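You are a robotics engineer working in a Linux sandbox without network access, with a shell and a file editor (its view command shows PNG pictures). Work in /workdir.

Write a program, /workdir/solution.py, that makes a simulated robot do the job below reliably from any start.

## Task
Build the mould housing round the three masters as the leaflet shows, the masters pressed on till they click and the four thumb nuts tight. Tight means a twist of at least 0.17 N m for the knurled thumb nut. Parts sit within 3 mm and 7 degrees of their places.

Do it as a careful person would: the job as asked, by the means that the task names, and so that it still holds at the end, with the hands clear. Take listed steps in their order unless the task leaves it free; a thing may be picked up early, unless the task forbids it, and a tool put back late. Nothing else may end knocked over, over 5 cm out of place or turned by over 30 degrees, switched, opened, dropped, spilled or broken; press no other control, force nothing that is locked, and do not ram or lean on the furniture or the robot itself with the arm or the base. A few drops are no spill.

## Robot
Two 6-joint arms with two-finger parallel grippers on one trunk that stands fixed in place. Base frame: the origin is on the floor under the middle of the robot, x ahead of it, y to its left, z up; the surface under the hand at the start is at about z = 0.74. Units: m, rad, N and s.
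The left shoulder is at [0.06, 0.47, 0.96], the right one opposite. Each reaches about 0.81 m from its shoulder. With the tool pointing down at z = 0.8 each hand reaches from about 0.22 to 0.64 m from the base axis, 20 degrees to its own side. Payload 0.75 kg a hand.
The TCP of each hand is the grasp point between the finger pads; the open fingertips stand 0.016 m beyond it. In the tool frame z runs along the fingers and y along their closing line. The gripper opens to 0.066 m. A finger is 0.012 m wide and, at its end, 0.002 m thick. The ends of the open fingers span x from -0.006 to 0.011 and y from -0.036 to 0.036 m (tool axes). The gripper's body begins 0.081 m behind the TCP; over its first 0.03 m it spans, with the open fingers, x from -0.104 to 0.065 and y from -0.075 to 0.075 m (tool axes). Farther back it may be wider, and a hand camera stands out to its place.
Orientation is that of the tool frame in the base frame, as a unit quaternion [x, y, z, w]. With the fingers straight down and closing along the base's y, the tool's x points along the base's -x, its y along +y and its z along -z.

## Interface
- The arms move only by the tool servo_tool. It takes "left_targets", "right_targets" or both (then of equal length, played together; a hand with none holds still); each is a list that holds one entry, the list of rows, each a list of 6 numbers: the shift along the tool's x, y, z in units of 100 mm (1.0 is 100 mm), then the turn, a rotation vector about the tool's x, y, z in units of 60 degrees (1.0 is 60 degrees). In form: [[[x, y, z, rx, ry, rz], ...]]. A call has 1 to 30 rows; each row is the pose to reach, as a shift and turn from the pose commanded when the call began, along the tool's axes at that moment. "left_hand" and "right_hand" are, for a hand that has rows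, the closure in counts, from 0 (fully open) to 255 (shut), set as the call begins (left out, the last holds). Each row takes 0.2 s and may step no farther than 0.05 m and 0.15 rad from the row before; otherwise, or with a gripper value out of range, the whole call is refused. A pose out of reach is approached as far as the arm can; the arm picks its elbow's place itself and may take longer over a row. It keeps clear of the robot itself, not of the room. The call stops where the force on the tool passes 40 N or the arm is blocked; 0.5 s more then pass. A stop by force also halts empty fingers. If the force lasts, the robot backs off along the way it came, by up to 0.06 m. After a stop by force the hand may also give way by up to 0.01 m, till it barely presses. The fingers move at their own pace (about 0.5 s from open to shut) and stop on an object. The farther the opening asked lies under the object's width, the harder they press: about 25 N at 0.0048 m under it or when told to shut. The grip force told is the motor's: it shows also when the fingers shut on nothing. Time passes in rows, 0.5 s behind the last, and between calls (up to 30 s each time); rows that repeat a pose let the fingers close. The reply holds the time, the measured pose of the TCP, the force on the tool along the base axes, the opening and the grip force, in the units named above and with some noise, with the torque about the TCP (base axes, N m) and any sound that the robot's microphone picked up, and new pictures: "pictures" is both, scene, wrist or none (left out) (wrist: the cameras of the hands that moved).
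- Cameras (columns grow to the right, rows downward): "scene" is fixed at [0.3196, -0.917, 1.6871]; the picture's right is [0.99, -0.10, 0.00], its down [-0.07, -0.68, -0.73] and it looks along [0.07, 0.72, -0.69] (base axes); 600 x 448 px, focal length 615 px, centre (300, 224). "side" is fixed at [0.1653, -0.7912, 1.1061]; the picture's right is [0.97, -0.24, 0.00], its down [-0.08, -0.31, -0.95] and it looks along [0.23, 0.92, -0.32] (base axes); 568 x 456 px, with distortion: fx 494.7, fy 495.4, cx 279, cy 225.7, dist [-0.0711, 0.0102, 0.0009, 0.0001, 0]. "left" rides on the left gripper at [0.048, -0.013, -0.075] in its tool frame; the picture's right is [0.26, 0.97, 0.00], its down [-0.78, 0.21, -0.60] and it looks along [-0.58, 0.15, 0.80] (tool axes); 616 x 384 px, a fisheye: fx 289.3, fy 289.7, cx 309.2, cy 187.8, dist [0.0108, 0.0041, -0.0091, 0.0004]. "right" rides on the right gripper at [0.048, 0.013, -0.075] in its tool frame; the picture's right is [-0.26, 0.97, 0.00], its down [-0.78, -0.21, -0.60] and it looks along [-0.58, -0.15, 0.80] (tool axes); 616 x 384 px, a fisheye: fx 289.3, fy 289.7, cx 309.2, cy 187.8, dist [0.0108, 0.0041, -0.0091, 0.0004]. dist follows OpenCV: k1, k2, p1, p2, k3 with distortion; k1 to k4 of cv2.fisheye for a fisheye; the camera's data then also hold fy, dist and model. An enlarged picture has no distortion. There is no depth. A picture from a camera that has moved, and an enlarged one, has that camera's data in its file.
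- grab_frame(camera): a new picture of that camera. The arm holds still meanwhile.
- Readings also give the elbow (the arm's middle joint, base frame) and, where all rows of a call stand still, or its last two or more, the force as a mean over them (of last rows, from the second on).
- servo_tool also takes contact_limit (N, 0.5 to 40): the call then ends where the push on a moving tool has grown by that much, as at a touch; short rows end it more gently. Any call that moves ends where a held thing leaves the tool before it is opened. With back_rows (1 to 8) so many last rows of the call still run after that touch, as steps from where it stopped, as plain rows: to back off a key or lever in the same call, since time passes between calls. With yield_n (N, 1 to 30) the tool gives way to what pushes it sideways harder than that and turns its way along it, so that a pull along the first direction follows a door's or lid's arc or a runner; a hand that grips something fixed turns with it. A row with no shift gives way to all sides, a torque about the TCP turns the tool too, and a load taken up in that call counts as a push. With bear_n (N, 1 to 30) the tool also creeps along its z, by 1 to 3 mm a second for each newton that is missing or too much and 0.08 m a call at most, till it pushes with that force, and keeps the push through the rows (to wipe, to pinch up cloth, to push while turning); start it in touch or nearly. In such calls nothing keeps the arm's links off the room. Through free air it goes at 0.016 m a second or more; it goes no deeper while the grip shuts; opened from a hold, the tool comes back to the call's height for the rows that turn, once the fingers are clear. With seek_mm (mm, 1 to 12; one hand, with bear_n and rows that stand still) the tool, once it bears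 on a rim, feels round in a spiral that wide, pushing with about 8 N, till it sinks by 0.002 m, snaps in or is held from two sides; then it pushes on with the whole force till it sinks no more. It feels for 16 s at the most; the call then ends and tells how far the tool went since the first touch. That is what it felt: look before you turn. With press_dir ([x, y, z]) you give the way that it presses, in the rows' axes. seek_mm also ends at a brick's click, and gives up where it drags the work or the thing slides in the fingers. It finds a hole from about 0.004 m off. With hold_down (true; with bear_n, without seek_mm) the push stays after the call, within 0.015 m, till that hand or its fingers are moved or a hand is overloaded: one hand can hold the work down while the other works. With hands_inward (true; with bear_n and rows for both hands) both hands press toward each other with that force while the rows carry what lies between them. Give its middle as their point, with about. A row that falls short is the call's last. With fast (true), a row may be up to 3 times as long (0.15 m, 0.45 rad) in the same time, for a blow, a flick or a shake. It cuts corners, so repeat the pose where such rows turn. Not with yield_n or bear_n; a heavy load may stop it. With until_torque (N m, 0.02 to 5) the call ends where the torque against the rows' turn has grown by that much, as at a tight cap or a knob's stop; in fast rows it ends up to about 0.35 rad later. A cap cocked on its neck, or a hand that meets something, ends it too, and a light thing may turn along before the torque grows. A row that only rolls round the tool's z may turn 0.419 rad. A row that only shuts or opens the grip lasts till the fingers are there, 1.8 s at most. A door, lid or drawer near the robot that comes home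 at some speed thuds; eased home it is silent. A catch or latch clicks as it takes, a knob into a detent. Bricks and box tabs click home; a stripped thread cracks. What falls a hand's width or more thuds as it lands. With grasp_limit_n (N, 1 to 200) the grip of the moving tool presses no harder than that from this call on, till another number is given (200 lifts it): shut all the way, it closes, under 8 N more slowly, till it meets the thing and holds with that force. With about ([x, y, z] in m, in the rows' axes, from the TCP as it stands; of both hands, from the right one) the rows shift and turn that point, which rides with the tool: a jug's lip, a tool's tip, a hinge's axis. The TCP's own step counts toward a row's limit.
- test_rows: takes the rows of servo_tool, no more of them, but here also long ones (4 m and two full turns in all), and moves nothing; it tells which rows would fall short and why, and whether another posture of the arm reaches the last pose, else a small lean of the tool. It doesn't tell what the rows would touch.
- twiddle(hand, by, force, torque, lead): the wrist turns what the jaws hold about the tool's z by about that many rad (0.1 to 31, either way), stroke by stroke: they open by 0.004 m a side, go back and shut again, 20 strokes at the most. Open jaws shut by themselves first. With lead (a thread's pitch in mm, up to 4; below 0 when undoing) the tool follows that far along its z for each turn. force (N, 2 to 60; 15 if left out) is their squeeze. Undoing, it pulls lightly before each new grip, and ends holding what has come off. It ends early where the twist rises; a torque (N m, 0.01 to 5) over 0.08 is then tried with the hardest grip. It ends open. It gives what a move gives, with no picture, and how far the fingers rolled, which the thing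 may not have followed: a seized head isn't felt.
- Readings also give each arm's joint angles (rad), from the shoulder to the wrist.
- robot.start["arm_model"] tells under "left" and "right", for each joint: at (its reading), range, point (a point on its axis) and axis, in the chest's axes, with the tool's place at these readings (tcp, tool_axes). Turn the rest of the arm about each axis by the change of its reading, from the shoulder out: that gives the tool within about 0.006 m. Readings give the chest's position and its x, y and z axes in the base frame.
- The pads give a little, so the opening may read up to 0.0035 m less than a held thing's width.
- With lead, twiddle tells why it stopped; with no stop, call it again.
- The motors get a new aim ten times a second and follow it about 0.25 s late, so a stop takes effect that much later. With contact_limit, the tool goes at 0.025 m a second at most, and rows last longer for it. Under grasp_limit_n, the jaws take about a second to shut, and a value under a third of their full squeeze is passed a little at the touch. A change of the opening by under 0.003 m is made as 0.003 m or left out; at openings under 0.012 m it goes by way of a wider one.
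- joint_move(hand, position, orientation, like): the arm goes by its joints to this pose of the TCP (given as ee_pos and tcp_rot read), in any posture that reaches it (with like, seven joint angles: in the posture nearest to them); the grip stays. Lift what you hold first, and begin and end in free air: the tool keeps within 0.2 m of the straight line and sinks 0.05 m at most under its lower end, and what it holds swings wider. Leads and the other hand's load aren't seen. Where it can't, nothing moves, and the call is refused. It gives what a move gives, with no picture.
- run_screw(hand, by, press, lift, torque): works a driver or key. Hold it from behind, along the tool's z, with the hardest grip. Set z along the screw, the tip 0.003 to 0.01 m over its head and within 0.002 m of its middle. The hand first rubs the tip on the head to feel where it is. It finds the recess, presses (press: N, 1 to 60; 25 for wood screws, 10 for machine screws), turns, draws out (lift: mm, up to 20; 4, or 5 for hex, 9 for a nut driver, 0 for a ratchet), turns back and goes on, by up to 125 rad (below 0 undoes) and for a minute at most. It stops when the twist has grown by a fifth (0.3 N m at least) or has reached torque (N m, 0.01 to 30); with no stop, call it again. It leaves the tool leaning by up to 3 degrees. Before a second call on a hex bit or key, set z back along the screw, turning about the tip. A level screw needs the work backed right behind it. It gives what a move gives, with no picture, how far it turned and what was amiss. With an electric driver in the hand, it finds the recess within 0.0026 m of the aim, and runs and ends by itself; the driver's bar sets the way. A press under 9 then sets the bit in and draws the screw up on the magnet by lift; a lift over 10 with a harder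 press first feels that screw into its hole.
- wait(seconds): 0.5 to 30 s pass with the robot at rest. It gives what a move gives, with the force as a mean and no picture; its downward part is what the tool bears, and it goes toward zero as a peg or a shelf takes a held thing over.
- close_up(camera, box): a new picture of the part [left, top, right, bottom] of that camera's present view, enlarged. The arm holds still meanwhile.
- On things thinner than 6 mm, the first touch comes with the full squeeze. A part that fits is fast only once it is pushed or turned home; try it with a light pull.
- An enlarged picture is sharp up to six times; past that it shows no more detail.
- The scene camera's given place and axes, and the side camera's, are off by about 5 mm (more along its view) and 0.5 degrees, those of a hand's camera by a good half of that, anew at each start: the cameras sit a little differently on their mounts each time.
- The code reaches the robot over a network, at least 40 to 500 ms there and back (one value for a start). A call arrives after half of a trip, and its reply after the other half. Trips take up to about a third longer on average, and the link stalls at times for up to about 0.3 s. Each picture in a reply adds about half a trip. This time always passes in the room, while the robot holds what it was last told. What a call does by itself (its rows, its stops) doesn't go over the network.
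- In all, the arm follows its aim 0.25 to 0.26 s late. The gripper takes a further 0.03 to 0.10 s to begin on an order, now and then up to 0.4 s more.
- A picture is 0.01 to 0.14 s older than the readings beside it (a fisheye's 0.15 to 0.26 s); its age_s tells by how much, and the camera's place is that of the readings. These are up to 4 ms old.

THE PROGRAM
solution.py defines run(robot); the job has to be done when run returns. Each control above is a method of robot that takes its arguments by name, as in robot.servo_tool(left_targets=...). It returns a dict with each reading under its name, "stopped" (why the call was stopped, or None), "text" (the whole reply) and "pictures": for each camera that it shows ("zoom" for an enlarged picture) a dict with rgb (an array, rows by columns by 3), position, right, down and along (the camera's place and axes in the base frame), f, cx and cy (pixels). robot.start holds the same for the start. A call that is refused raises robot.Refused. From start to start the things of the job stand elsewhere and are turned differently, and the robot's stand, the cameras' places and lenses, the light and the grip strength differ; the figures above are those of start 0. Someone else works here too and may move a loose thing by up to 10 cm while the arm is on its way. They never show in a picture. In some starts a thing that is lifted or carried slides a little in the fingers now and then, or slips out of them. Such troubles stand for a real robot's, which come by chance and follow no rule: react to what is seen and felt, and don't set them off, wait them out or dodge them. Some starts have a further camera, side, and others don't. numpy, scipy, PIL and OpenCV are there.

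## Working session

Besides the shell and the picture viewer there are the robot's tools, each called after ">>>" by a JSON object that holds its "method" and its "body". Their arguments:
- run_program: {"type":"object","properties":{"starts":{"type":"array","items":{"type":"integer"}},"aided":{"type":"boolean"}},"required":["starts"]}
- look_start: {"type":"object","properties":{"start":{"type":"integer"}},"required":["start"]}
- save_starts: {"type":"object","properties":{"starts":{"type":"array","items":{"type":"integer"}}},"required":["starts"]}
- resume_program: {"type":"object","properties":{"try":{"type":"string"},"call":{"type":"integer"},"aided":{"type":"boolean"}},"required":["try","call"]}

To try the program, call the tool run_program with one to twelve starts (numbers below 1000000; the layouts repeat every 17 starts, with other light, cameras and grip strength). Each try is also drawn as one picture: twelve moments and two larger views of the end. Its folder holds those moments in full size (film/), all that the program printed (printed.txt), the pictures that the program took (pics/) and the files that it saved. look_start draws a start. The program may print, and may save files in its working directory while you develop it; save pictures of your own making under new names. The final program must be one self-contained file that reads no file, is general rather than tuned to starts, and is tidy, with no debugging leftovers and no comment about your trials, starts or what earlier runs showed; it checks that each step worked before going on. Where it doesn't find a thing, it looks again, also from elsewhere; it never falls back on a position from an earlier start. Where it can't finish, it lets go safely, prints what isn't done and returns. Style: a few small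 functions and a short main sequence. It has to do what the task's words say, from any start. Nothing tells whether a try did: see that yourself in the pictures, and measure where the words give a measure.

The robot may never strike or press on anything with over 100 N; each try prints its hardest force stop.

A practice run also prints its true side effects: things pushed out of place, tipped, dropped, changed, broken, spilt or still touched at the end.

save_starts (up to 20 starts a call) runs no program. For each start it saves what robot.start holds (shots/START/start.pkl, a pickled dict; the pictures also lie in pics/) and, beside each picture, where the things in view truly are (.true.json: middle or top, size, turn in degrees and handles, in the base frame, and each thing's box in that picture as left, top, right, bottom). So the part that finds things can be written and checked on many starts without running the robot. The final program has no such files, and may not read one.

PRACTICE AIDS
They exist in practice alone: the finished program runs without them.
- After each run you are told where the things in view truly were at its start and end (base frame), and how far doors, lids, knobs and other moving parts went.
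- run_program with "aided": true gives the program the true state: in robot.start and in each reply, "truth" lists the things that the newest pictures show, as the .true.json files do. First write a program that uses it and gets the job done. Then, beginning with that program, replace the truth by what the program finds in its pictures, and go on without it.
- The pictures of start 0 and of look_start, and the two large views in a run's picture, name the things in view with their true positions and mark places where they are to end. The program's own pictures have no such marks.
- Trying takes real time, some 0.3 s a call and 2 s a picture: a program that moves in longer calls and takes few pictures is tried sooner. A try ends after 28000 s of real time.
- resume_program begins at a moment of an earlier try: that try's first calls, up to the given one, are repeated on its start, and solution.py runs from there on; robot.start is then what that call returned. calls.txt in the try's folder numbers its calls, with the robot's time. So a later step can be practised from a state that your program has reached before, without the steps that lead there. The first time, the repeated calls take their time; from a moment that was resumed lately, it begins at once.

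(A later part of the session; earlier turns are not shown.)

```bash
cd /workdir && cat src/h_*.py src/i_*.py
```

```text
# ---------------------------------------------------------------- choosing grasps and regrasps

REGRASP, SPARE, SKEWS = 4.0, 6 * MM, np.array([0, -12, 12]) * DEG


class Slot:
    """Where a part has to go, in the plate's axes; it engages at entry above that, and may slide the last bit by itself."""

    def __init__(self, kind, x, y, z, entry, yaw=0):
        self.kind, self.T, self.entry = kind, shift(x * MM, y * MM, z * MM) @ rot_z(yaw * DEG), entry * MM
        self.slide = 16 * MM if entry > 40 else 0
        self.thing, self.done, self.turned = None, False, 0


def sits(bench, thing, slot):
    """Whether a part is in a slot, to judge by its last sighting; a nut may be anywhere along its thread."""
    offset = apply(inv(bench.plate), thing.T[:3, 3]) - slot.T[:3, 3]
    offset[2] -= np.clip(offset[2], -5 * MM, 0) * (thing.kind is NUT)
    return np.linalg.norm(offset) < 4 * MM and gap(thing.T @ thing.kind.likes, bench.plate @ slot.T)[1].min() < 10 * DEG


def strain(arm, relief, poses, widths, rise=30 * MM, short=0):
    """How awkward tool poses are for an arm; infinite where it cannot get within short of them or would touch something."""
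    costs = np.full(poses.shape[:-2], np.inf)
    halves = np.broadcast_to(np.round((widths / 2 + SPARE) / MM).astype(int), costs.shape)
    for half in np.unique(halves):
        fit = (halves == half) & (abs(poses[..., 2, 1]) < 0.55) & (poses[..., 2, 2] < -0.3)
        if fit.any():
            slack = np.minimum(arm.slack(shift(z=short) @ poses[fit]), arm.slack(shift(z=rise) @ poses[fit]))
            fit[fit] = slack > 0.03
            room = relief.room(poses[fit], hand_points(int(half)))
            steep = np.maximum(poses[fit][:, 2, 2] + 0.7, 0) + poses[fit][:, 2, 1] ** 2
            stretch = 0.25 / (arm.joints(poses[fit])[:, 2] - 0.2) ** 2
            lacking = np.maximum(0.03 - arm.slack(poses[fit]), 0) if short else 0
            costs[fit] = 0.05 / slack[slack > 0.03] + stretch + np.array([np.inf, 3, 0.7, 0])[room] + 8 * steep + 200 * lacking
            for T in arm.unlucky:
                costs[fit] += 1.5 * (np.dot((12, 3), gap(T, poses[fit])) < 1.5)
    return costs


def standing(thing):
    return abs(thing.T[2, 2]) > 0.7


def skewed(thing, poses, angle):
    """Tool poses turned so that the part turns to suit as the fingers shut: a wall tips in its rack, others swivel."""
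    if thing.kind in WALLS and standing(thing):
        return about(thing.T[:3, 3] - 17 * MM * UP, turn(np.multiply.outer(angle / 2, thing.T[:3, 1]))) @ poses
    return about(apply(poses, PINCH), rot_z(angle)) @ poses


def pick_costs(bench, relief, thing):
    """The cost of taking a part as it lies, by arm, skew, like of the part and grasp."""
    kind = thing.kind
    poses = skewed(thing, (thing.T @ kind.likes)[:, None] @ kind.grasps, SKEWS[:, None, None])
    costs = np.array([strain(arm, relief, poses, kind.widths) for arm in bench.arms])
    return costs + 2 * (1 + poses[..., 2, 2]) + kind.risks + 10 * abs(SKEWS)[:, None, None]


def free_spots(bench, relief, shun=None, count=9):
    """Level places, well apart and far from everything, where a part may be put down."""
    x, y = np.mgrid[-165:100:10, -305:306:10].reshape(2, -1) * MM
    grid = np.ix_(*(low + np.arange(n) * MM for low, n in zip(relief.LOW, relief.SIZE)))
    free = cv2.distanceTransform(np.uint8(relief.heights < ground_height(*grid) + 2 * MM), cv2.DIST_L2, 3)
    places = np.c_[x, y, ground_height(x, y)]
    clearance = free[relief.cells(places)] * MM
    merit = np.where(clearance > 35 * MM, np.minimum(clearance, 0.06) - 0.08 * abs(y) - 0.2 * abs(x + 0.145), -np.inf)
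    if shun is not None:
        merit[np.linalg.norm(apply(bench.board, places) - shun[:3, 3], axis=1) < 0.11] = -np.inf
    spots = []
    while len(spots) < count and merit.max() > -np.inf:
        spots.append(places[merit.argmax()])
        merit[np.linalg.norm(places - spots[-1], axis=1) < 55 * MM] = -np.inf
    return bench.board @ pose(spots)


def stances(kind):
    """Ways to let a part go on the ground: its pose, the rest that it comes to, and how far it topples into that."""
    options = []
    for number, (tilt, spin) in enumerate(kind.stances):
        for topple in (0, kind.topple / 2, kind.topple) if tilt == 0 else (0,):
            for twist in {spin, kind.stances[-1][1]} if tilt == 0 else (spin,):
                for side in (1, -1) if tilt + topple else (1,):
                    T = kind.grounded(rot_y(side * (tilt + topple) * DEG) @ rot_z(twist * DEG))
                    for yaw in range(0, 360, 15):
                        rest = (yaw + 90 - 90 * side) % (360 // kind.flips) if tilt % 180 else (yaw + twist) % (360 // kind.spins)
                        options.append((rot_z(yaw * DEG) @ T, 24 * number + rest // 15, topple))
    return map(np.array, zip(*options))


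@functools.cache
def hands_apart(kind):
    """For each grasp of one hand and each of the other (on each like of the part), whether both fit on it at once."""
    second = (kind.likes[:, None] @ kind.grasps).reshape(-1, 4, 4)
    points = np.r_[PALM.skin(20 * MM), finger_shape(8).skin(9 * MM)]
    apart = np.zeros((len(kind.grasps), len(second)), bool)
    for k, first in enumerate(kind.grasps):
        solids = PALM.solids + finger_shape(round((kind.widths[k] / 2 + SPARE) / MM)).solids
        wide = np.flatnonzero(second[:, :3, 2] @ first[:3, 2] < 0.2)
        moved = apply(inv(first) @ second[wide], points)
        apart[k, wide] = np.all([solid.distance(moved).min(1) > 12 * MM for solid in solids], 0)
    return apart.reshape(len(kind.grasps), len(kind.likes), -1)


class Plan:
    """The cheapest way to get a part into its slot, by way of the board or the other hand where need be."""

    def __init__(self, bench, thing, slot, detour=False):
        self.bench, self.thing, self.slot, self.kind, self.detour = bench, thing, slot, thing.kind, detour
        self.relief = bench.relief(thing)
        self.seats = bench.plate @ slot.T @ self.kind.likes
        self.onward = np.array([self.seating(arm, self.kind.grasps, self.kind.widths).min(0) for arm in bench.arms])
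        self.direct, self.stops = self.onward.copy(), None
        self.facings = [(0, 0, 0)] if standing(thing) else [(0, 0, 0), (0, 40, 0), (0, 40, 40), (0, 40, -40), (0, 0, 40), (0, 0, -40)]

    def seating(self, arm, grasps, widths):
        lean = np.arccos(np.clip(-grasps[:, 2, 2], -1, 1))
        off_centre = np.hypot(*apply(grasps, PINCH)[:, :2].T)
        costs = strain(arm, self.relief, self.seats[:, None] @ grasps, widths - 3 * MM, self.slot.entry + 12 * MM, self.slot.slide)
        return costs + 4 * lean ** 2 + 20 * off_centre

    def add_stops(self):
        """Work out what it costs to go on from each place and rest on the board."""
        kind, spots = self.kind, free_spots(self.bench, self.relief, self.thing.T if self.detour else None)
        poses, rests, topples = stances(kind)
        self.stops = (spots[:, None] @ poses).reshape(-1, 4, 4)
        rests = (72 * np.arange(len(spots))[:, None] + rests).ravel()
        topples = np.tile(topples, len(spots))
        costs = np.array([strain(arm, self.relief, self.stops[:, None] @ kind.grasps, kind.widths) for arm in self.bench.arms])
        for _ in range(3):
            worth = np.full(rests.max() + 1, np.inf)
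            np.minimum.at(worth, rests[topples == 0], (costs + kind.risks + self.onward[:, None]).min((0, 2))[topples == 0])
            self.worth = worth[rests] + REGRASP + topples / 20
            by_stop = (costs + self.worth[:, None]).min(1)
            self.onward = np.minimum(self.direct, by_stop)
        if self.detour:
            self.onward = by_stop

    def meetings(self, giver, grasps):
        """For a wall in these grasps: the cheapest pose in the air to pass it on, and the other hand's grasp."""
        kind, taker = self.kind, self.bench.other(giver)
        rolls = (rot_x(np.arange(24) * 15 * DEG) @ rot_z(np.array([0, np.pi]))[:, None]).reshape(-1, 4, 4)
        air = (pose((0.34, 0, 0.93)) @ turn(np.array(self.facings) * DEG)[:, None] @ rolls).reshape(-1, 4, 4)
        second = (kind.likes[:, None] @ kind.grasps).reshape(-1, 4, 4)
        costs = []
        for arm, held in ((giver, grasps), (taker, second)):
            poses = air[:, None] @ held
            slack = np.minimum(arm.slack(poses), arm.slack(poses @ shift(z=-50 * MM)))
            clear = apply(poses.reshape(-1, 4, 4), PALM.corners)[..., 2].min(1).reshape(slack.shape) > STAND_TOP + 15 * MM
            costs.append(np.where((slack > 0.1) & clear & (poses[..., 2, 2] < 0.05), 0.2 / np.maximum(slack, 0.1), np.inf))
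        nearest = np.add(*gap(grasps[:, None], kind.grasps) * np.array([30, 1])[:, None, None]).argmin(1)
        onward = np.tile(self.onward[self.bench.arms.index(taker)], len(kind.likes))
        taking = np.where(hands_apart(kind).reshape(len(kind.grasps), -1)[nearest], onward, np.inf)
        options = []
        for giving, onward in zip(costs[0].T, taking):
            total = giving[:, None] + costs[1] + onward
            where, which = np.unravel_index(total.argmin(), total.shape)
            options.append((total.min() + REGRASP, air[where], *divmod(which, len(kind.grasps))))
        return options

    def first_grasp(self):
        """Cost and arm, then skew, like of the part and number of the grasp with which to pick it up."""
        kind, costs = self.kind, pick_costs(self.bench, self.relief, self.thing)
        if self.detour or (costs + self.onward[:, None, None]).min() > REGRASP + 2:
            if kind.topple:
                self.add_stops()
            for _ in range(2 * (kind in WALLS)):
                passing = [[option[0] for option in self.meetings(arm, kind.grasps)] for arm in self.bench.arms]
                self.onward = np.minimum(self.direct, passing)
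        total = costs + self.onward[:, None, None]
        side, skew, like, number = np.unravel_index(total.argmin(), total.shape)
        return total.min(), self.bench.arms[side], SKEWS[skew], like, number

    def next_move(self, arm):
        """What to do with the part as it truly sits in the hand: the kind of move and its goal."""
        grasp, width = inv(arm.hold)[None], np.array([arm.width + 1.5 * MM])
        costs = self.seating(arm, grasp, width)[:, 0] + (np.inf if self.detour else 0)
        options = [(costs.min(), "seat", self.slot.T @ self.kind.likes[costs.argmin()])]
        if costs.min() > REGRASP and self.kind.topple:
            if self.stops is None:
                self.add_stops()
            costs = strain(arm, self.relief, self.stops @ grasp, width) + self.worth
            options.append((costs.min(), "rest", self.stops[costs.argmin()]))
        elif costs.min() > REGRASP and self.kind in WALLS:
            cost, *meeting = self.meetings(arm, grasp)[0]
            options.append((cost, "pass", meeting))
        cost, move, goal = min(options, key=lambda option: option[0])
        if cost == np.inf:
            raise Trouble("no way to go on with the " + self.kind.name)
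        return move, goal


def leaflet():
    """All slots in the order of the leaflet's steps."""
    top = 48 - POCKET_DEPTH
    return ([Slot(kind, 0, y, kind.half[2] / MM + 0.5, PEG_TOP - 0.5) for kind, y in ((EGG, 40), (CRYSTAL, 0), (CONE, -40))]
            + [Slot(POST, x, y, top - 24, STUD_TOP + POCKET_DEPTH) for x, y in STUDS[::-1]]
            + [Slot(LONG_WALL, x, 0, 22, top) for x in (45, -45)]
            + [Slot(SHORT_WALL, 0, y, 22, top, 90) for y in (75, -75)]
            + [Slot(FRAME, 0, 0, top + 3, STUD_TOP - top)]
            + [Slot(NUT, x, y, STUD_TOP + 4.8, 1.7) for x, y in STUDS[::-1]])


# ---------------------------------------------------------------- finding the parts

HUES = {"orange": (27, 11, 0.55), "red": (-2, 15, 0.45), "purple": (271, 25, 0.3), "blue": (205, 20, 0.2), "brass": (52, 16, 0.1)}
GRAIN, GOOD_MATCH, FAIR_MATCH, SURE_MATCH = 2 * MM, 0.3, 0.45, 0.53


def likeness(view, grid, grounds):
    """For each tone, where a grid looks like a part of it; grey parts are what differs from the ground round them."""
    bright = (view.rgb.min(2) > 0.8 * view.rgb.max(2)) & (view.rgb[..., 1] > 0.7 * np.percentile(view.rgb[..., 1], 98))
    white = np.median(view.rgb[bright], 0) if bright.sum() > 500 else np.full(3, 200)
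    rgb = np.float32((view.sample(view.pixels(grid), cv2.GaussianBlur(view.rgb, (0, 0), 0.7)) + 1) / white)
    hue, saturation, value = cv2.split(cv2.cvtColor(rgb, cv2.COLOR_RGB2HSV))
    maps = {tone: (abs(wrap(hue - middle, 360)) < width) & (saturation > least) for tone, (middle, width, least) in HUES.items()}
    odd, level = np.zeros_like(hue), np.log(rgb)
    for ground in filter(np.any, grounds):
        plain = np.float32(ground & (np.linalg.norm(level - np.median(level[ground], 0), axis=2) < 0.5))[..., None]
        mean = cv2.blur(level * plain, (51, 51)) / (cv2.blur(plain, (51, 51))[..., None] + 1e-4)
        odd += ground * np.clip(np.linalg.norm(level - mean, axis=2) / 0.4, 0, 1)
    maps["any"] = odd * ((saturation < 0.3) | (abs(hue - 140) < 30)) * ~maps["brass"]
    maps["black"] = (saturation < 0.25) & (value < 0.45)
    maps["brass"] = maps["brass"] + 0.2 * odd
    return {tone: np.float16(image) for tone, image in maps.items()}


def best_views(views, point, count=4):
    """Near views, from different sides, in which the fingers leave a point free."""
    points, chosen = point + block((-12, 12), (-12, 12), (0,)), []
    sights = np.array([view.T[:3, 3] - point for view in views])
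    merit = np.array([view.clear(points).mean() ** 2 for view in views]) / np.linalg.norm(sights, axis=1)
    while len(chosen) < count and merit.max() > 0:
        chosen.append(views[merit.argmax()])
        merit *= np.minimum(np.linalg.norm(unit(sights) - unit(sights[merit.argmax()]), axis=1) / 0.4, 1)
    return chosen


class Survey:
    """Wide pictures laid over the ground, in which to look for loose parts."""

    def __init__(self, bench):
        self.bench, self.views, self.weights, self.maps = bench, [], [], []
        x, y = np.mgrid[TABLE_EDGE + 4:LEAFLET_EDGE + 15:GRAIN / MM, -500:500:GRAIN / MM]
        self.grid = apply(bench.board, np.dstack([x, y, np.full_like(x, -BOARD_DEPTH)]) * MM)
        outside = np.max([BOARD[0] - x, x - BOARD[1], abs(y) - BOARD[2]], 0)
        self.grounds = outside < -6, outside > 6

    def add(self, views):
        known = [(thing.kind.shape, thing.T) for thing in self.bench.things] + [(FITTINGS, self.bench.board)]
        for view in views:
            seen, distance = view.shows(self.grid, known), np.linalg.norm(self.grid - view.T[:3, 3], axis=2)
            self.views.append(view)
            self.weights.append(np.float32(seen * sum(self.grounds) * (0.3 / distance) ** 4))
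            self.maps.append(likeness(view, self.grid, [seen & ground for ground in self.grounds]))

    def places(self, kind, count):
        """The places that look most like a kind of part, leaving out what known things account for."""
        size, tried = kind.half[:2].max(), np.zeros(self.grid.shape[:2], bool)
        on_plate = (abs(apply(inv(self.bench.plate), self.grid)[..., :2]) < PLATE.corners.max(0)[:2] + 10 * MM).all(2)
        for _ in range(count):
            total = sum(weight * maps[kind.tone] for weight, maps in zip(self.weights, self.maps))
            total, weight = (cv2.GaussianBlur(a, (0, 0), 0.6 * size / GRAIN) for a in (total, sum(self.weights)))
            image = total / (weight + 0.2 + 0.2 * cv2.dilate(weight, np.ones((41, 41)))) * np.where(on_plate, 0.25, 1)
            place = self.grid[np.unravel_index(np.where(tried, -1, image).argmax(), image.shape)]
            tried |= np.linalg.norm(self.grid - place, axis=2) < max(size, 25 * MM)
            yield place

    def fit(self, kind, T):
        """Refine a pose; one that is nearly level is made so, and counts a little more."""
        views, covers = best_views(self.views, T[:3, 3]), screens(self.bench, T)
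        fit = fit_pose(views, kind.shape, T, doubt(3, 8), covers, (7, 4, 3))
        level = settled(self.bench, kind, fit.T)
        rise, tilt = gap(level, fit.T)
        if rise < 7 * MM and tilt * kind.half.max() < 3.7 * MM:
            fit.T = fit_pose(views, kind.shape, level, seen_from(level, doubt((3, 3, 0.05), (0.05, 0.05, 8))), covers, (4, 3)).T
            fit.support += 0.05
        return fit

    def examine(self, kind, place):
        """Try a kind of part in every way that it can lie at a place, and give the best fit."""
        views, relief, covers = best_views(self.views, place), self.bench.relief(), screens(self.bench, pose(place))
        slides = np.mgrid[-8:9, -8:9, 0:1].reshape(3, -1).T * max(2 * MM, kind.half.max() / 20)
        tries = [sorted((slid(views, kind.shape, relief.dropped(kind.shape, pose(place) @ T), slides, 2, covers) for T in lies),
                        key=lambda option: -option[0])[:2] for lies in kind.lies]
        tries = sorted(itertools.chain(*tries), key=lambda option: -option[0])[:5]
        tries = [slid(views, kind.shape, relief.dropped(kind.shape, T), slides / 2, 1, covers)[1] for _, T in tries]
        return max((self.fit(kind, T) for T in tries), key=lambda fit: fit.support)

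    def refind(self, kind, T):
        """Look for a part where it was last seen; it may have fallen over there."""
        fits = [self.fit(kind, T)] + ([self.examine(kind, T[:3, 3])] if kind.topple else [])
        return self.accept(kind, max(fits, key=lambda fit: fit.support), FAIR_MATCH)

    def accept(self, kind, fit, least=SURE_MATCH):
        if fit.support < least or any(gap(thing.T, fit.T)[0] < 12 * MM for thing in self.bench.things):
            return False
        self.bench.things.append(Thing(kind, fit.T))
        for view, weight in zip(self.views, self.weights):
            weight *= view.shows(self.grid, [(kind.shape, fit.T)])
        return True

    def search(self, kind, hints, again):
        """Look for the missing parts of a kind; again gives more pictures of a doubtful place."""
        doubtful = []
        for view in self.views:
            view.slopes.clear()
        for place in itertools.chain(self.places(kind, missing(self.bench, kind) + 5), hints):
            if not missing(self.bench, kind):
                return
            fit = self.examine(kind, place)
            if not self.accept(kind, fit):
                doubtful.append((fit.support - 0.02 * len(doubtful), fit.T[:3, 3]))
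        for _, place in sorted(doubtful, key=lambda option: -option[0]):
            if missing(self.bench, kind):
                self.add(again(place))
                self.accept(kind, self.examine(kind, place), FAIR_MATCH)


def missing(bench, kind):
    return KIT[kind] - sum(thing.kind is kind for thing in bench.things)


def settled(bench, kind, T):
    """The level rest, on the plate, the board or the table, that is nearest to a pose."""
    ups = np.array([(T @ like)[:3, :3] @ rest[2, :3] for rest in kind.rests for like in kind.likes])
    T = about(T[:3, 3], swing(ups[ups[:, 2].argmax()], UP)) @ T
    drops = bench.board[2, 3] - np.array([0, BOARD_DEPTH, TABLE_DEPTH]) * MM - apply(T, kind.shape.corners)[:, 2].min()
    return shift(z=min(drops, key=abs)) @ T


def look_round(bench, point):
    """Wide pictures of a place from several sides."""
    x, y, _ = apply(inv(bench.board), point) / MM
    arm, views = bench.arms[int(point[1] < 0)], []
    park(bench, bench.other(arm))
    with contextlib.suppress(Trouble):
        for dx, dy in (-70, 0), (20, 60), (20, -60):
            views += overview(bench, arm, x + dx, y + dy, 0.22)
    return views


def take_stock(bench):
    """Find the plate and every part that is not built in yet, first where it is expected and then anywhere."""
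    survey, views = Survey(bench), []
    for arm in sorted(bench.arms, key=lambda arm: -gap(arm.tool, rest_pose(arm))[0]):
        for x, y in [(-130, 70), (-130, 290), (-60, 400), (130, 300), (130, 100), (0, 100)]:
            views += overview(bench, arm, x, y * arm.side)
        park(bench, arm)
    if not bench.blind:
        track_plate(bench, best_views(views, bench.plate[:3, 3]), 12 * MM, rot_z(np.arange(-20, 21, 5) * DEG))
    for slot in bench.slots:
        if slot.thing and not slot.done:
            slot.thing.slot, slot.thing = None, None
    expected = [(t.kind, t.T) for t in bench.things if t.slot is None] or [(kind, bench.board @ T) for kind, T in HOMES]
    bench.things, bench.blind = [t for t in bench.things if t.slot is not None], False
    survey.add(views)
    gone = [(kind, T) for kind, T in expected if not survey.refind(kind, T)]
    for kind in KIT:
        survey.search(kind, [T[:3, 3] for other, T in gone if other is kind], functools.partial(look_round, bench))
    debug_stock(bench, survey)
```

```bash
cd /workdir && cat src/bb_kit.py src/e_calib.py exp/lib.py
```

```text
# ---------------------------------------------------------------- the kit, in millimetres

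STUDS = np.array([[-45, 75], [-45, -75], [45, 75], [45, -75]])
STUD_TOP, POCKET_DEPTH, BOARD_DEPTH, TABLE_DEPTH = 57.3, 3, 12, 23
PEG_PITCH, PEG_TOP = 40, 6.2
FINGERTIP, PINCH = np.array([3.75, 0, 15.5]) * MM, np.array([3.75, 0, 14.5]) * MM


def plate_shape():
    edges = [mark(ring(oblong(67.5, 97.5, 5), 0), 1, "white", 3 * MM),
             mark(ring(oblong(3.25, 54.75), 0, (-62.5, 0)), 1, "red", 3 * MM)]
    bodies = [prism(oblong(67.5, 97.5), -BOARD_DEPTH, 0)]
    for at in STUDS:
        edges.append(mark(ring(oblong(12.88, 12.88), 0, at), 1, "any", 3 * MM))
        stud = [(2.5, 0), (2.5, STUD_TOP - 6), (2.5, STUD_TOP - 1.5), (1.3, STUD_TOP)]
        edges += [loft(lathe(part, 20, at), step=step * MM, foot=False) for part, step in ((stud[:2], 3), (stud[1:], 0.5))]
        bodies.append(lathe(stud[::2], 8, at))
    for y in (-PEG_PITCH, 0, PEG_PITCH):
        peg = [(3, 0), (3, PEG_TOP - 1), (2, PEG_TOP)]
        edges.append(loft(lathe(peg, 20, (0, y))))
        bodies.append(lathe(peg[:2], 8, (0, y)))
    return Shape(edges, bodies)


def master_shape(tone, *pieces):
    """A master from pieces, each a profile and its number of sides, with the hole in its foot."""
    hole = mark(ring(circle(3.5, 24), pieces[0][0][0][1]), -1)
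    return Shape([loft(lathe(profile, sides), tone) for profile, sides in pieces] + [hole],
                 [lathe(profile, min(sides, 18)) for profile, sides in pieces])


def post_shape():
    side = np.r_[[[11.88, -2.9], [5.95, -2.9], [5.95, 2.9], [11.88, 2.9]], oblong(11.88, 11.88, 1.3)[:6]]
    outline = np.concatenate([side @ np.linalg.matrix_power([[0, 1], [-1, 0]], k) for k in range(4)])
    bores = [mark(ring(circle(3.5, 24), 23.9 * end), end) for end in (1, -1)]
    corners = [prism(oblong(4.49, 4.49), -23.9, 23.9, at) for at in oblong(7.39, 7.39)]
    return Shape([loft(prism(outline, -23.9, 23.9))] + bores, [prism(oblong(5.95, 5.95), -23.9, 23.9)] + corners)


def wall_shape(half_length):
    slab = prism(oblong(2, half_length), -22, 22)
    return Shape([loft(slab, "blue")], [slab])


def frame_shape():
    edges = [loft(prism(oblong(57, 87, 4), -3, 3), "any", 3 * MM)]
    for face in (1, -1):
        edges.append(mark(ring(oblong(33.2, 63.2, 2.5), 3 * face), face, "any", 3 * MM))
        edges += [mark(ring(circle(3.9, 24), 3 * face, at), face) for at in STUDS]
    bars = [prism(oblong(12, 87), -3, 3, (x, 0)) for x in (45, -45)]
    return Shape(edges, bars + [prism(oblong(57, 12), -3, 3, (0, y)) for y in (75, -75)])


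def nut_shape():
    disc, collar = lathe([(12.3, -2.5), (12.3, 6.5)]), lathe([(6, -6.5), (6, -2.5)])
    bores = [mark(ring(circle(2.73, 24), 6.5 * end), end) for end in (1, -1)]
    return Shape([loft(disc, "brass"), loft(collar, "brass")] + bores, [disc[:, ::2], collar[:, ::3]])


def finger_rings(half_opening, side):
    """Cross-sections of a finger in the tool's axes, from its root to its tip."""
    sections = [(-76, -22, 22, 5, 29), (-58, -30, 30, 6, 29), (-25, -15.6, 17, 3.55, 18), (15.5, -1.2, 8.7, -0.35, 1.5)]
    rings = []
    for z, left, right, inner, outer in sections:
        outline = np.array([[right, outer], [left, outer], [left, inner], [right, inner]]) + (0, half_opening)
        rings.append(ring((outline * (1, side))[::side], z))
    return np.array(rings)


def block(x, y, z):
    return np.array(list(itertools.product(x, y, z))) * MM


@functools.cache
def finger_shape(half_opening):
    fingers = [finger_rings(half_opening, side) for side in (1, -1)]
    return Shape([loft(rings[2:], "black", foot=False) for rings in fingers],
                 [rings[k:k + 2] for rings in fingers for k in (2, 1, 0)])


def palm_shape():
    """The fingers' rail, both camera housings and the wrist."""
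    rail = np.r_[block((-23, 23), (-77, 77), (-73, -112)), block((-40, 30), (-30, 30), (-85, -112))]
    cube = np.r_[block((20, 66), (-26, 26), (-86,)), block((52,), (-26, 26), (-98, -73))]
    box = np.r_[block((-122, -40), (-23, 23), (-110, -141)), block((-106,), (-23, 23), (-93,))]
    return Shape([], [rail, cube, box, block((-40, 40), (-40, 40), (-110, -240))])


PLATE, PALM = plate_shape(), palm_shape()


def grasps(width, points, angles, spin=0, roll=0, risk=0):
    """Tool poses that pinch a part at these points across its y (turned by spin and roll), leaned by these angles."""
    turned = rot_z(spin * DEG) @ rot_x(roll * DEG)
    return [(pose(np.array(point) * MM) @ turned @ rot_y(np.pi + side * angle * DEG) @ pose(-PINCH), width * MM, risk)
            for point in points for angle in angles for side in ((1, -1) if angle % 180 else (1,))]


class Kind:
    """A kind of part: its shape about its middle, the turns that leave it the same, how it lies and how it is held."""

    def __init__(self, name, shape, tone, spins, flips, rests, holds, topple=0, leans=()):
        self.name, self.shape, self.tone, self.round = name, shape, tone, spins == 24
        self.spins, self.flips, self.stances, self.topple = spins, flips, rests, topple
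        self.likes = (rot_z(np.arange(spins) * 2 * np.pi / spins) @ rot_y(np.arange(flips) * np.pi)[:, None]).reshape(-1, 4, 4)
        self.rests = [self.grounded(rot_y(tilt * DEG) @ rot_z(spin * DEG)) for tilt, spin in rests]
        self.grasps, self.widths, self.risks = map(np.array, zip(*holds))
        self.lies = [rot_z(np.arange(0, 360 // (flips if tilt % 180 else spins), 15) * DEG) @ rot_y(tilt * DEG) @ rot_z(spin * DEG)
                     for tilt, spin in rests + [(lean, 0) for lean in leans]]
        self.half = np.abs(shape.corners).max(0)

    def grounded(self, T):
        return shift(z=-apply(T, self.shape.corners)[:, 2].min()) @ T


def wall_kind(name, half_length, places):
    holds = grasps(4, [(0, y, 12) for y in places], (0, 15, 30, 38, 46, 54, 61, 68), 90)
    by_edges = grasps(44, [(0, y, 0) for y in (0, half_length - 12)], (65, 78, 90, 102, 115), roll=90)
    holds += [(T @ shift(z=-1.5 * MM), width, 2) for T, width, _ in by_edges]
    return Kind(name, wall_shape(half_length), "blue", 2, 2, [(0, 0), (90, 0)], holds)


ANGLES = (0, 15, 30, 45, 60, 75, 90, 105, 120, 140)
EGG_PROFILE = [(12.2, -17), (12.2, -7), (12.94, -5), (12.94, -1), (12.5, 3), (11.1, 7), (9.84, 10), (7.8, 13),
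               (5.6, 15), (3.55, 16.3), (1, 17)]
EGG = Kind("egg", master_shape("orange", (EGG_PROFILE, 36)), "orange", 24, 1, [(0, 0), (105, 0)],
           grasps(25, [(0, 0, -9)], ANGLES), 24)
CONE = Kind("cone", master_shape("red", ([(12, -18), (12, -7.7), (3.3, 17), (2.6, 18)], 36)), "red", 24, 1,
            [(0, 0), (109, 0)], grasps(24, [(0, 0, -11.5)], ANGLES), 26)
CRYSTAL = Kind("crystal", master_shape("purple", ([(11.1, -18), (11.1, -10.1)], 36), ([(13, -10.1), (13, 6.9), (0.3, 18)], 6)),
               "purple", 6, 1, [(0, 0), (90, 90)],
               grasps(22.5, [(0, 0, -5)], ANGLES[:-1]) + grasps(26, [(0, 0, -3)], ANGLES[3:], 90), 20)
POST = Kind("post", post_shape(), "any", 4, 2, [(0, 0), (90, 0)],
            grasps(24, [(0, 0, 9)], (0, 15, 30, 40, 50, 60, 75, 90)) + grasps(32.6, [(0, 0, 9)], (30, 40, 50), 45, risk=3)
            + grasps(48, [(0, 0, 0)], (0, 15, 30, 45), roll=90, risk=1), 10)
LONG_WALL, SHORT_WALL = wall_kind("long wall", 68, (-52, -32, 0, 32, 52)), wall_kind("short wall", 38, (-20, 0, 20))
FRAME = Kind("frame", frame_shape(), "black", 2, 2, [(0, 0)],
             grasps(24, [(0, 75, -0.5)], (0, 15, 30)) + grasps(24, [(45, y, -0.5) for y in (-20, 0, 20)], (0, 15, 30), 90))
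NUT = Kind("nut", nut_shape(), "brass", 24, 1, [(0, 0), (90, 0), (180, 0)],
           grasps(24.6, [(0, 0, 1)], (0, 15, 30, 40, 50, 60, 90, 130, 180)), 24, leans=(28, 55))
MASTERS, WALLS = (EGG, CRYSTAL, CONE), (LONG_WALL, SHORT_WALL)
KIT = {FRAME: 1, LONG_WALL: 2, SHORT_WALL: 2, EGG: 1, CRYSTAL: 1, CONE: 1, NUT: 4, POST: 4}


# ---------------------------------------------------------------- calibration on the base plate

PLATE_HEIGHT = 0.763
BENCH_LOW, BENCH_HIGH = np.array([0.2, -0.45]), np.array([0.8, 0.6])


def spot_plate(view, grain=3 * MM):
    """A first guess at the plate: a white oblong with a red stripe, on green."""
    x, y = np.ix_(*(np.arange(low, high, grain) for low, high in zip(BENCH_LOW, BENCH_HIGH)))
    grid = np.stack(np.broadcast_arrays(x, y, PLATE_HEIGHT), -1)
    colours, seen = view.sample(view.pixels(grid)), view.shows(grid)
    r, g, b = np.moveaxis(colours, -1, 0)
    green = g - (r + b) / 2 > 0.08 * (g + 40)
    red = tone_level(colours, "red") > 40
    white = (colours.min(2) > 0.6 * np.percentile(g[seen], 90)) & ~green
    maps = [np.float32(seen * (mask - 0.4)) for mask in (white, green, red)]
    offsets = np.mgrid[-45:46, -45:46].transpose(1, 2, 0) * grain / MM
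    best = (-np.inf, None)
    for yaw in np.arange(0, 360, 6) * DEG:
        x, y = np.moveaxis(offsets @ rot_z(yaw)[:2, :2], -1, 0)
        outside = np.maximum(abs(x) - 67.5, abs(y) - 97.5)
        patches = [(outside < -3) & (outside > -22), (outside > 3) & (outside < 22), (abs(x + 62) < 5) & (abs(y) < 55)]
        score = sum(weight * cv2.filter2D(image, -1, np.float32(patch / patch.sum()))
                    for weight, image, patch in zip((1, 1, 0.7), maps, patches))
        if score.max() > best[0]:
            at = BENCH_LOW + np.array(np.unravel_index(score.argmax(), score.shape)) * grain
            best = score.max(), shift(*at, PLATE_HEIGHT) @ rot_z(yaw)
    return best[1]


def sight_plate(view, guess):
    """Fit the plate in a picture from a camera whose place is still some degrees off."""
    sight = guess[:3, 3] - view.T[:3, 3]
    guesses = [pose(sight * farther) @ about(guess[:3, 3], turn(unit(sight) * roll * DEG)) @ guess
               for farther in (0, -0.05, 0.05) for roll in range(-8, 9, 2)]
    start = nudged(view, PLATE, guesses, int(0.14 * view.focal[0]))
    return fit_pose([view], PLATE, start, doubt(20, 8), reaches=(24, 14, 7, 4))


def fit_fingers(arm, views):
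    """Find the camera's true place on the hand from how the fingers look."""
    for view in views:
        view.T, view.screens = arm.eye, []
    starts = [shift(z=z * MM) for z in (0, -4, 4, -8, 8)]
    fits = [fit_pose(views, arm.fingers, nudged(views[0], arm.fingers, [T], 40), doubt(4, 0.002), reaches=(14, 7, 4, 4))
            for T in starts]
    best = max(fits, key=lambda fit: fit.support)
    if best.support < 0.4:
        raise Trouble("the fingers are not seen")
    return inv(best.T) @ arm.eye


class Calibration:
    """The errors of both arms and the plate's pose, from sightings of the plate."""

    SPREAD = np.r_[np.full(6, 0.03), np.full(3, 1.5 * MM), 0.15 * MM, 0.15 * MM, 0.4 * MM, np.full(3, 0.004)]

    def __init__(self, arms, plate):
        self.arms, self.eyes = arms, [arm.eye for arm in arms]
        self.sightings = [[] for _ in arms]
        self.x = np.r_[plate[:3, 3], np.arctan2(plate[1, 0], plate[0, 0]), np.zeros(15 * len(arms))]

    @property
    def plate(self):
        return pose(self.x[:3]) @ rot_z(self.x[3])

    @staticmethod
    def eye(first, errors):
        return about(FINGERTIP, from_vector(errors[9:])) @ first

    def add(self, arm, view, fit):
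        seen = inv(view.T) @ fit.T
        spread = np.linalg.inv(fit.information + np.linalg.inv(doubt(20, 8))) + doubt(0.25, 0.07)
        self.sightings[self.arms.index(arm)].append((view.read, seen, np.linalg.cholesky(np.linalg.inv(spread)).T))

    def misses(self, x):
        plate, own = pose(x[:3]) @ rot_z(x[3]), x[4:].reshape(-1, 15)
        parts = [(own / self.SPREAD).ravel(), [(x[2] - PLATE_HEIGHT) / 0.005]]
        for arm, eye, errors, sightings in zip(self.arms, self.eyes, own, self.sightings):
            if sightings:
                read, seen, weight = map(np.array, zip(*sightings))
                camera = corrected(arm.shoulder, read, errors[:9]) @ self.eye(eye, errors)
                parts.append((weight @ to_vector(inv(plate) @ camera @ seen)[..., None]).ravel())
        return np.concatenate(parts)

    def solve(self):
        """Least squares in which a sighting counts the less, the worse it agrees with the others."""
        priors = len(self.x) - 3
        for softness in np.geomspace(60, 6, 6):
            miss = self.misses(self.x)
            rates = np.array([self.misses(self.x + 1e-6 * step) - miss for step in np.eye(len(self.x))]).T / 1e-6
            trust = 1 / (1 + (miss[priors:].reshape(-1, 6) ** 2).sum(1) / softness ** 2)
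            weight = np.r_[np.ones(priors), trust.repeat(6)]
            self.x = self.x - np.linalg.solve(rates.T @ (rates * weight[:, None]), rates.T @ (miss * weight))
        for arm, eye, errors in zip(self.arms, self.eyes, self.x[4:].reshape(-1, 15)):
            arm.errors, arm.eye = errors[:9], self.eye(eye, errors)


import pickle, time, os, traceback
np.set_printoptions(precision=1,suppress=True,linewidth=200)
KINDS={'egg':EGG,'cone':CONE,'crystal':CRYSTAL,'post':POST,'long':LONG_WALL,'short':SHORT_WALL,'frame':FRAME,'nut':NUT}
def v6(T): return to_vector(T)*([1000]*3+[1/DEG]*3)
class Counted:
    def __init__(s,robot,n=0): s.r,s.n,s.start,s.Refused=robot,n,robot.start,robot.Refused; s.t=robot.start['time']; s.truth=None
    def __getattr__(s,k):
        f=getattr(s.r,k)
        def g(**kw):
            s.n+=1; r=f(**kw); s.t=r.get('time',s.t)
            if r.get('stopped'): log('   STOP',k,r['stopped'],[l for l in r['text'].split('\n') if not l.startswith(('left_','right_','chest','time','left joints','right joints'))])
            for l in r['text'].split('\n'):
                if l.startswith('heard'): log('   ',l)
            return r
        return g
BENCH=[None]; _init=Bench.__init__
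def init(self,robot): _init(self,robot); BENCH[0]=self
Bench.__init__=init
ROB=[None]; LOG=open('log.txt','w',buffering=1)
def log(*a): print('[%d %.0f]'%(ROB[0].n,ROB[0].t),*a,file=LOG)
def save_state(bench,slots,f):
    pickle.dump(dict(n=bench.robot.n,plate=bench.plate,droop=[a.droop for a in bench.arms],mounts=[(a.mount,a.bias) for a in bench.arms],cal=(bench.calibration.x,bench.calibration.eyes,bench.calibration.sightings),arms=[(a.errors,a.eye,a.aim,a.hold,bench.things.index(a.held) if a.held else None) for a in bench.arms],
      things=[(t.kind.name,t.T,None if t.slot is None else slots.index(t.slot)) for t in bench.things],slots=[(s.T,s.done) for s in slots],pics={k:v for k,v in bench.robot.start['pictures'].items() if k in('left','right')}),open(f,'wb'))
def load_state(robot,f):
    S=pickle.load(open(f,'rb')); robot.start['pictures']=S['pics']; robot.n=S.get('n',0); b=Bench(robot); b.blind=False; slots=b.slots
    b.calibration=Calibration(b.arms,np.eye(4)); b.calibration.x,b.calibration.eyes,b.calibration.sightings=S['cal']
    b.board=b.calibration.plate; b.plate=S.get('plate',b.board)
    for s,(T,d) in zip(slots,S.get('slots',[])): s.T,s.done=T,d
    for a,d in zip(b.arms,S.get('droop',[])): a.droop=d
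    for a,d in zip(b.arms,S.get('mounts',[])): a.mount,a.bias=d
    for n,T,sl in S['things']:
        t=Thing([k for k in KINDS.values() if k.name==n][0],T); b.things.append(t)
        if sl is not None: t.slot=slots[sl]; slots[sl].thing=t
    for a,(e,eye,aim,hold,k) in zip(b.arms,S['arms']): a.errors,a.eye,a.aim,a.hold=e,eye,aim,hold; a.held=None if k is None else b.things[k]; a.adrift=False
    return b,slots
NS=[0]
def snap(view,items=(),tag=''):
    im=view.rgb[...,::-1].copy()
    for k,(shape,T) in enumerate(items):
        e,at,n=visible_edges(view,shape,T,[x for x in items if x[1] is not T],limit=1500)
        for p in at: cv2.circle(im,(int(p[0]*16),int(p[1]*16)),10,[(255,0,255),(0,255,255),(255,255,0)][k%3],-1,cv2.LINE_AA,4)
    cv2.putText(im,tag,(5,18),0,.6,(0,0,255),2); NS[0]+=1; cv2.imwrite('s%03d.jpg'%NS[0],im)
def rel(bench,T):
    R=inv(bench.board)@T; return np.r_[R[:3,3]*1000,np.arccos(np.clip(R[2,2],-1,1))/DEG,np.arctan2(*(R[1::-1,2] if abs(R[2,2])<.9 else R[1::-1,0]))/DEG]
def err(arm,T): return np.r_[(arm.tool[:3,3]-T[:3,3])*1000,v6(arm.tool@inv(T))[3:]]
def truth(bench,thing):
    tr=bench.robot.grab_frame(camera='scene').get('truth') or []
    key=[n for n,v in KINDS.items() if v is thing.kind][0]; c=[t for t in tr if key in t['name']]
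    if not c: return None
    P=np.round((bench.board[:3,3]-(.47,.04,.763))/.05)*.05+(.47,.04,.763)
    t=min(c,key=lambda t:np.linalg.norm(t['centre']-P-rel(bench,thing.T)[:3]*MM))
    return np.r_[(t['centre']-P)*1000,t['tilt'],t['yaw']]
OBS=[]
def keep(view): return {k:v for k,v in vars(view).items() if k not in('screens','slopes')}
def debug_fit(bench,arm,view,thing,fit):
    tag='%d %s %s'%(NS[0]+1,thing.kind.name,'held' if arm.held is thing else '')
    snap(view,[(thing.kind.shape,fit.T)],tag); log('  ',tag,'fit',rel(bench,fit.T),'sup %.2f'%fit.support,fit.count,'change',v6(inv(thing.T)@fit.T))
    pickle.dump(dict(kind=thing.kind.name,T=fit.T,T0=thing.T,held=arm.held is thing,view=keep(view),width=arm.width,tool=arm.tool,plate=bench.plate,things=[(t.kind.name,t.T) for t in bench.things if t is not thing],board=bench.board),open('o%03d.pkl'%NS[0],'wb'))
def debug_plate(bench,view,fit,covers,shape):
    sc=view.screens; view.screens=sc+covers; snap(view,[(shape,fit.T)],'%d plate'%(NS[0]+1)); view.screens=sc; log('  ',NS[0],'plate' if shape is PLATE else 'byframe',rel(bench,fit.T),'sup %.2f'%fit.support,fit.count)
def debug_step(ap,tag): (steplog if tag=='regrip' else log)('    %s h %.1f stray %.2f load %.1f w %.1f'%(tag,ap.height*1000,ap.stray*1000,ap.arm.load,ap.arm.width*1000))
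STEPS=open('steps.txt','w',buffering=1)
def steplog(s): print('[%d]'%ROB[0].n,s,file=STEPS)
_step=Approach.step
def step(self,rise,gain=.6):
    _step(self,rise,gain); a=self.arm; steplog('%s dz %.1f h %.1f miss %s rot %s load %.1f w %.1f'%(a.name[0],rise*1000,self.height*1000,(apply(a.tool,self.focus)-apply(self.goal,self.focus))[:2]*1000,v6(a.tool@inv(self.goal))[3:],a.load,a.width*1000))
Approach.step=step
def debug_turn(s):
    a=s.arm; r=a.reply; M=np.array(r[a.name+'_moment']); o=s.bench.other(a).name
    steplog('   turn %.0f at %.0f %s Mv %.2f w %.1f ff %.0f F %s hold %.0f'%(s.slot.turned/DEG,s.at/DEG,err(a,s.pose(s.at)),M[2],a.width*1000,r[a.name+'_finger_force'],np.array(r[a.name+'_force']),r[o+'_force'][2]))
def debug_wrench(s,tw): log('   TIGHT idle %.3f:'%np.median(s.idle),' '.join('%.0f'%(100*t) for t in tw),'turned %.0f'%(s.slot.turned/DEG),s.arm.name,'span %.0f'%(s.span/DEG),'lean %.0f'%(np.arccos(min(-s.first[2,2],1))/DEG))
def debug_stock(bench,survey):
    log('STOCK',len(survey.views),'views; missing',[(k.name,missing(bench,k)) for k in KIT if missing(bench,k)],'cpu %.0f'%time.process_time())
    log('   '+'; '.join('%s %s'%(t.kind.name,rel(bench,t.T).round().astype(int).tolist()) for t in bench.things if t.slot is None))
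    pickle.dump(dict(views=[keep(w)|dict(tool=w.screens[0][1]) for w in survey.views],board=bench.board,plate=bench.plate,things=[(t.kind.name,t.T,t.slot is not None) for t in bench.things]),open('survey%d.pkl'%bench.robot.n,'wb'))
def debug_plan(thing,cost,arm,skew,like,number): log(' plan',thing.kind.name,rel(BENCH[0],thing.T).round(),'skew %.0f'%(skew/DEG) if skew else '','cost %.1f'%cost,arm.name,'angle %.0f w %.0f'%(np.arccos(-thing.kind.grasps[number][2,2])/DEG,thing.kind.widths[number]/MM),'cpu %.0f'%time.process_time())
def debug_move(arm,move,goal): goal=goal[0] if move=='pass' else goal; log('  ',move,arm.name,'lean %.0f'%(np.arccos(np.clip(-(goal@inv(arm.hold))[2,2],-1,1))/DEG),v6(goal)[:3])
def debug_trouble(bench):
    log('TROUBLE',' < '.join('%s:%d'%(f.name,f.lineno) for f in traceback.extract_tb(sys.exc_info()[2])[::-1]),sys.exc_info()[1]); TROUBLES.append(1)
    if len(TROUBLES)>MAXTROUBLE: raise SystemError('enough')
import sys
TROUBLES=[]; MAXTROUBLE=8; RESUME=None; LAST=99
def run(robot):
    robot=ROB[0]=Counted(robot); k=-1
    try:
        if RESUME: bench,slots=load_state(robot,'/workdir/runs/'+RESUME.replace('#',os.getcwd().split('start')[-1].split('_')[0].split('/')[0]))
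        else:
            bench=Bench(robot); slots=bench.slots; persist(bench,get_ready,tries=3); C=bench.calibration; log('plate',v6(bench.plate),'res %.2f'%np.std(C.misses(C.x)[31:]))
        for k,slot in enumerate(slots):
            if k>LAST: break
            if slot.done: continue
            save_state(bench,slots,'state%d.pkl'%k); log('=== slot',k,slot.kind.name)
            persist(bench,fill,slot)
        save_state(bench,slots,'state%d.pkl'%(k+(k<=LAST)))
        persist(bench,free_hands,tries=2); log('DONE'); print('DONE')
    except (Trouble,SystemError) as e:
        log('GAVE UP',e); print('GAVE UP at',k)
        with contextlib.suppress(Trouble): free_hands(bench)
    print('calls',robot.n,'time %.0f'%robot.t,'cpu %.0f'%time.process_time())
```

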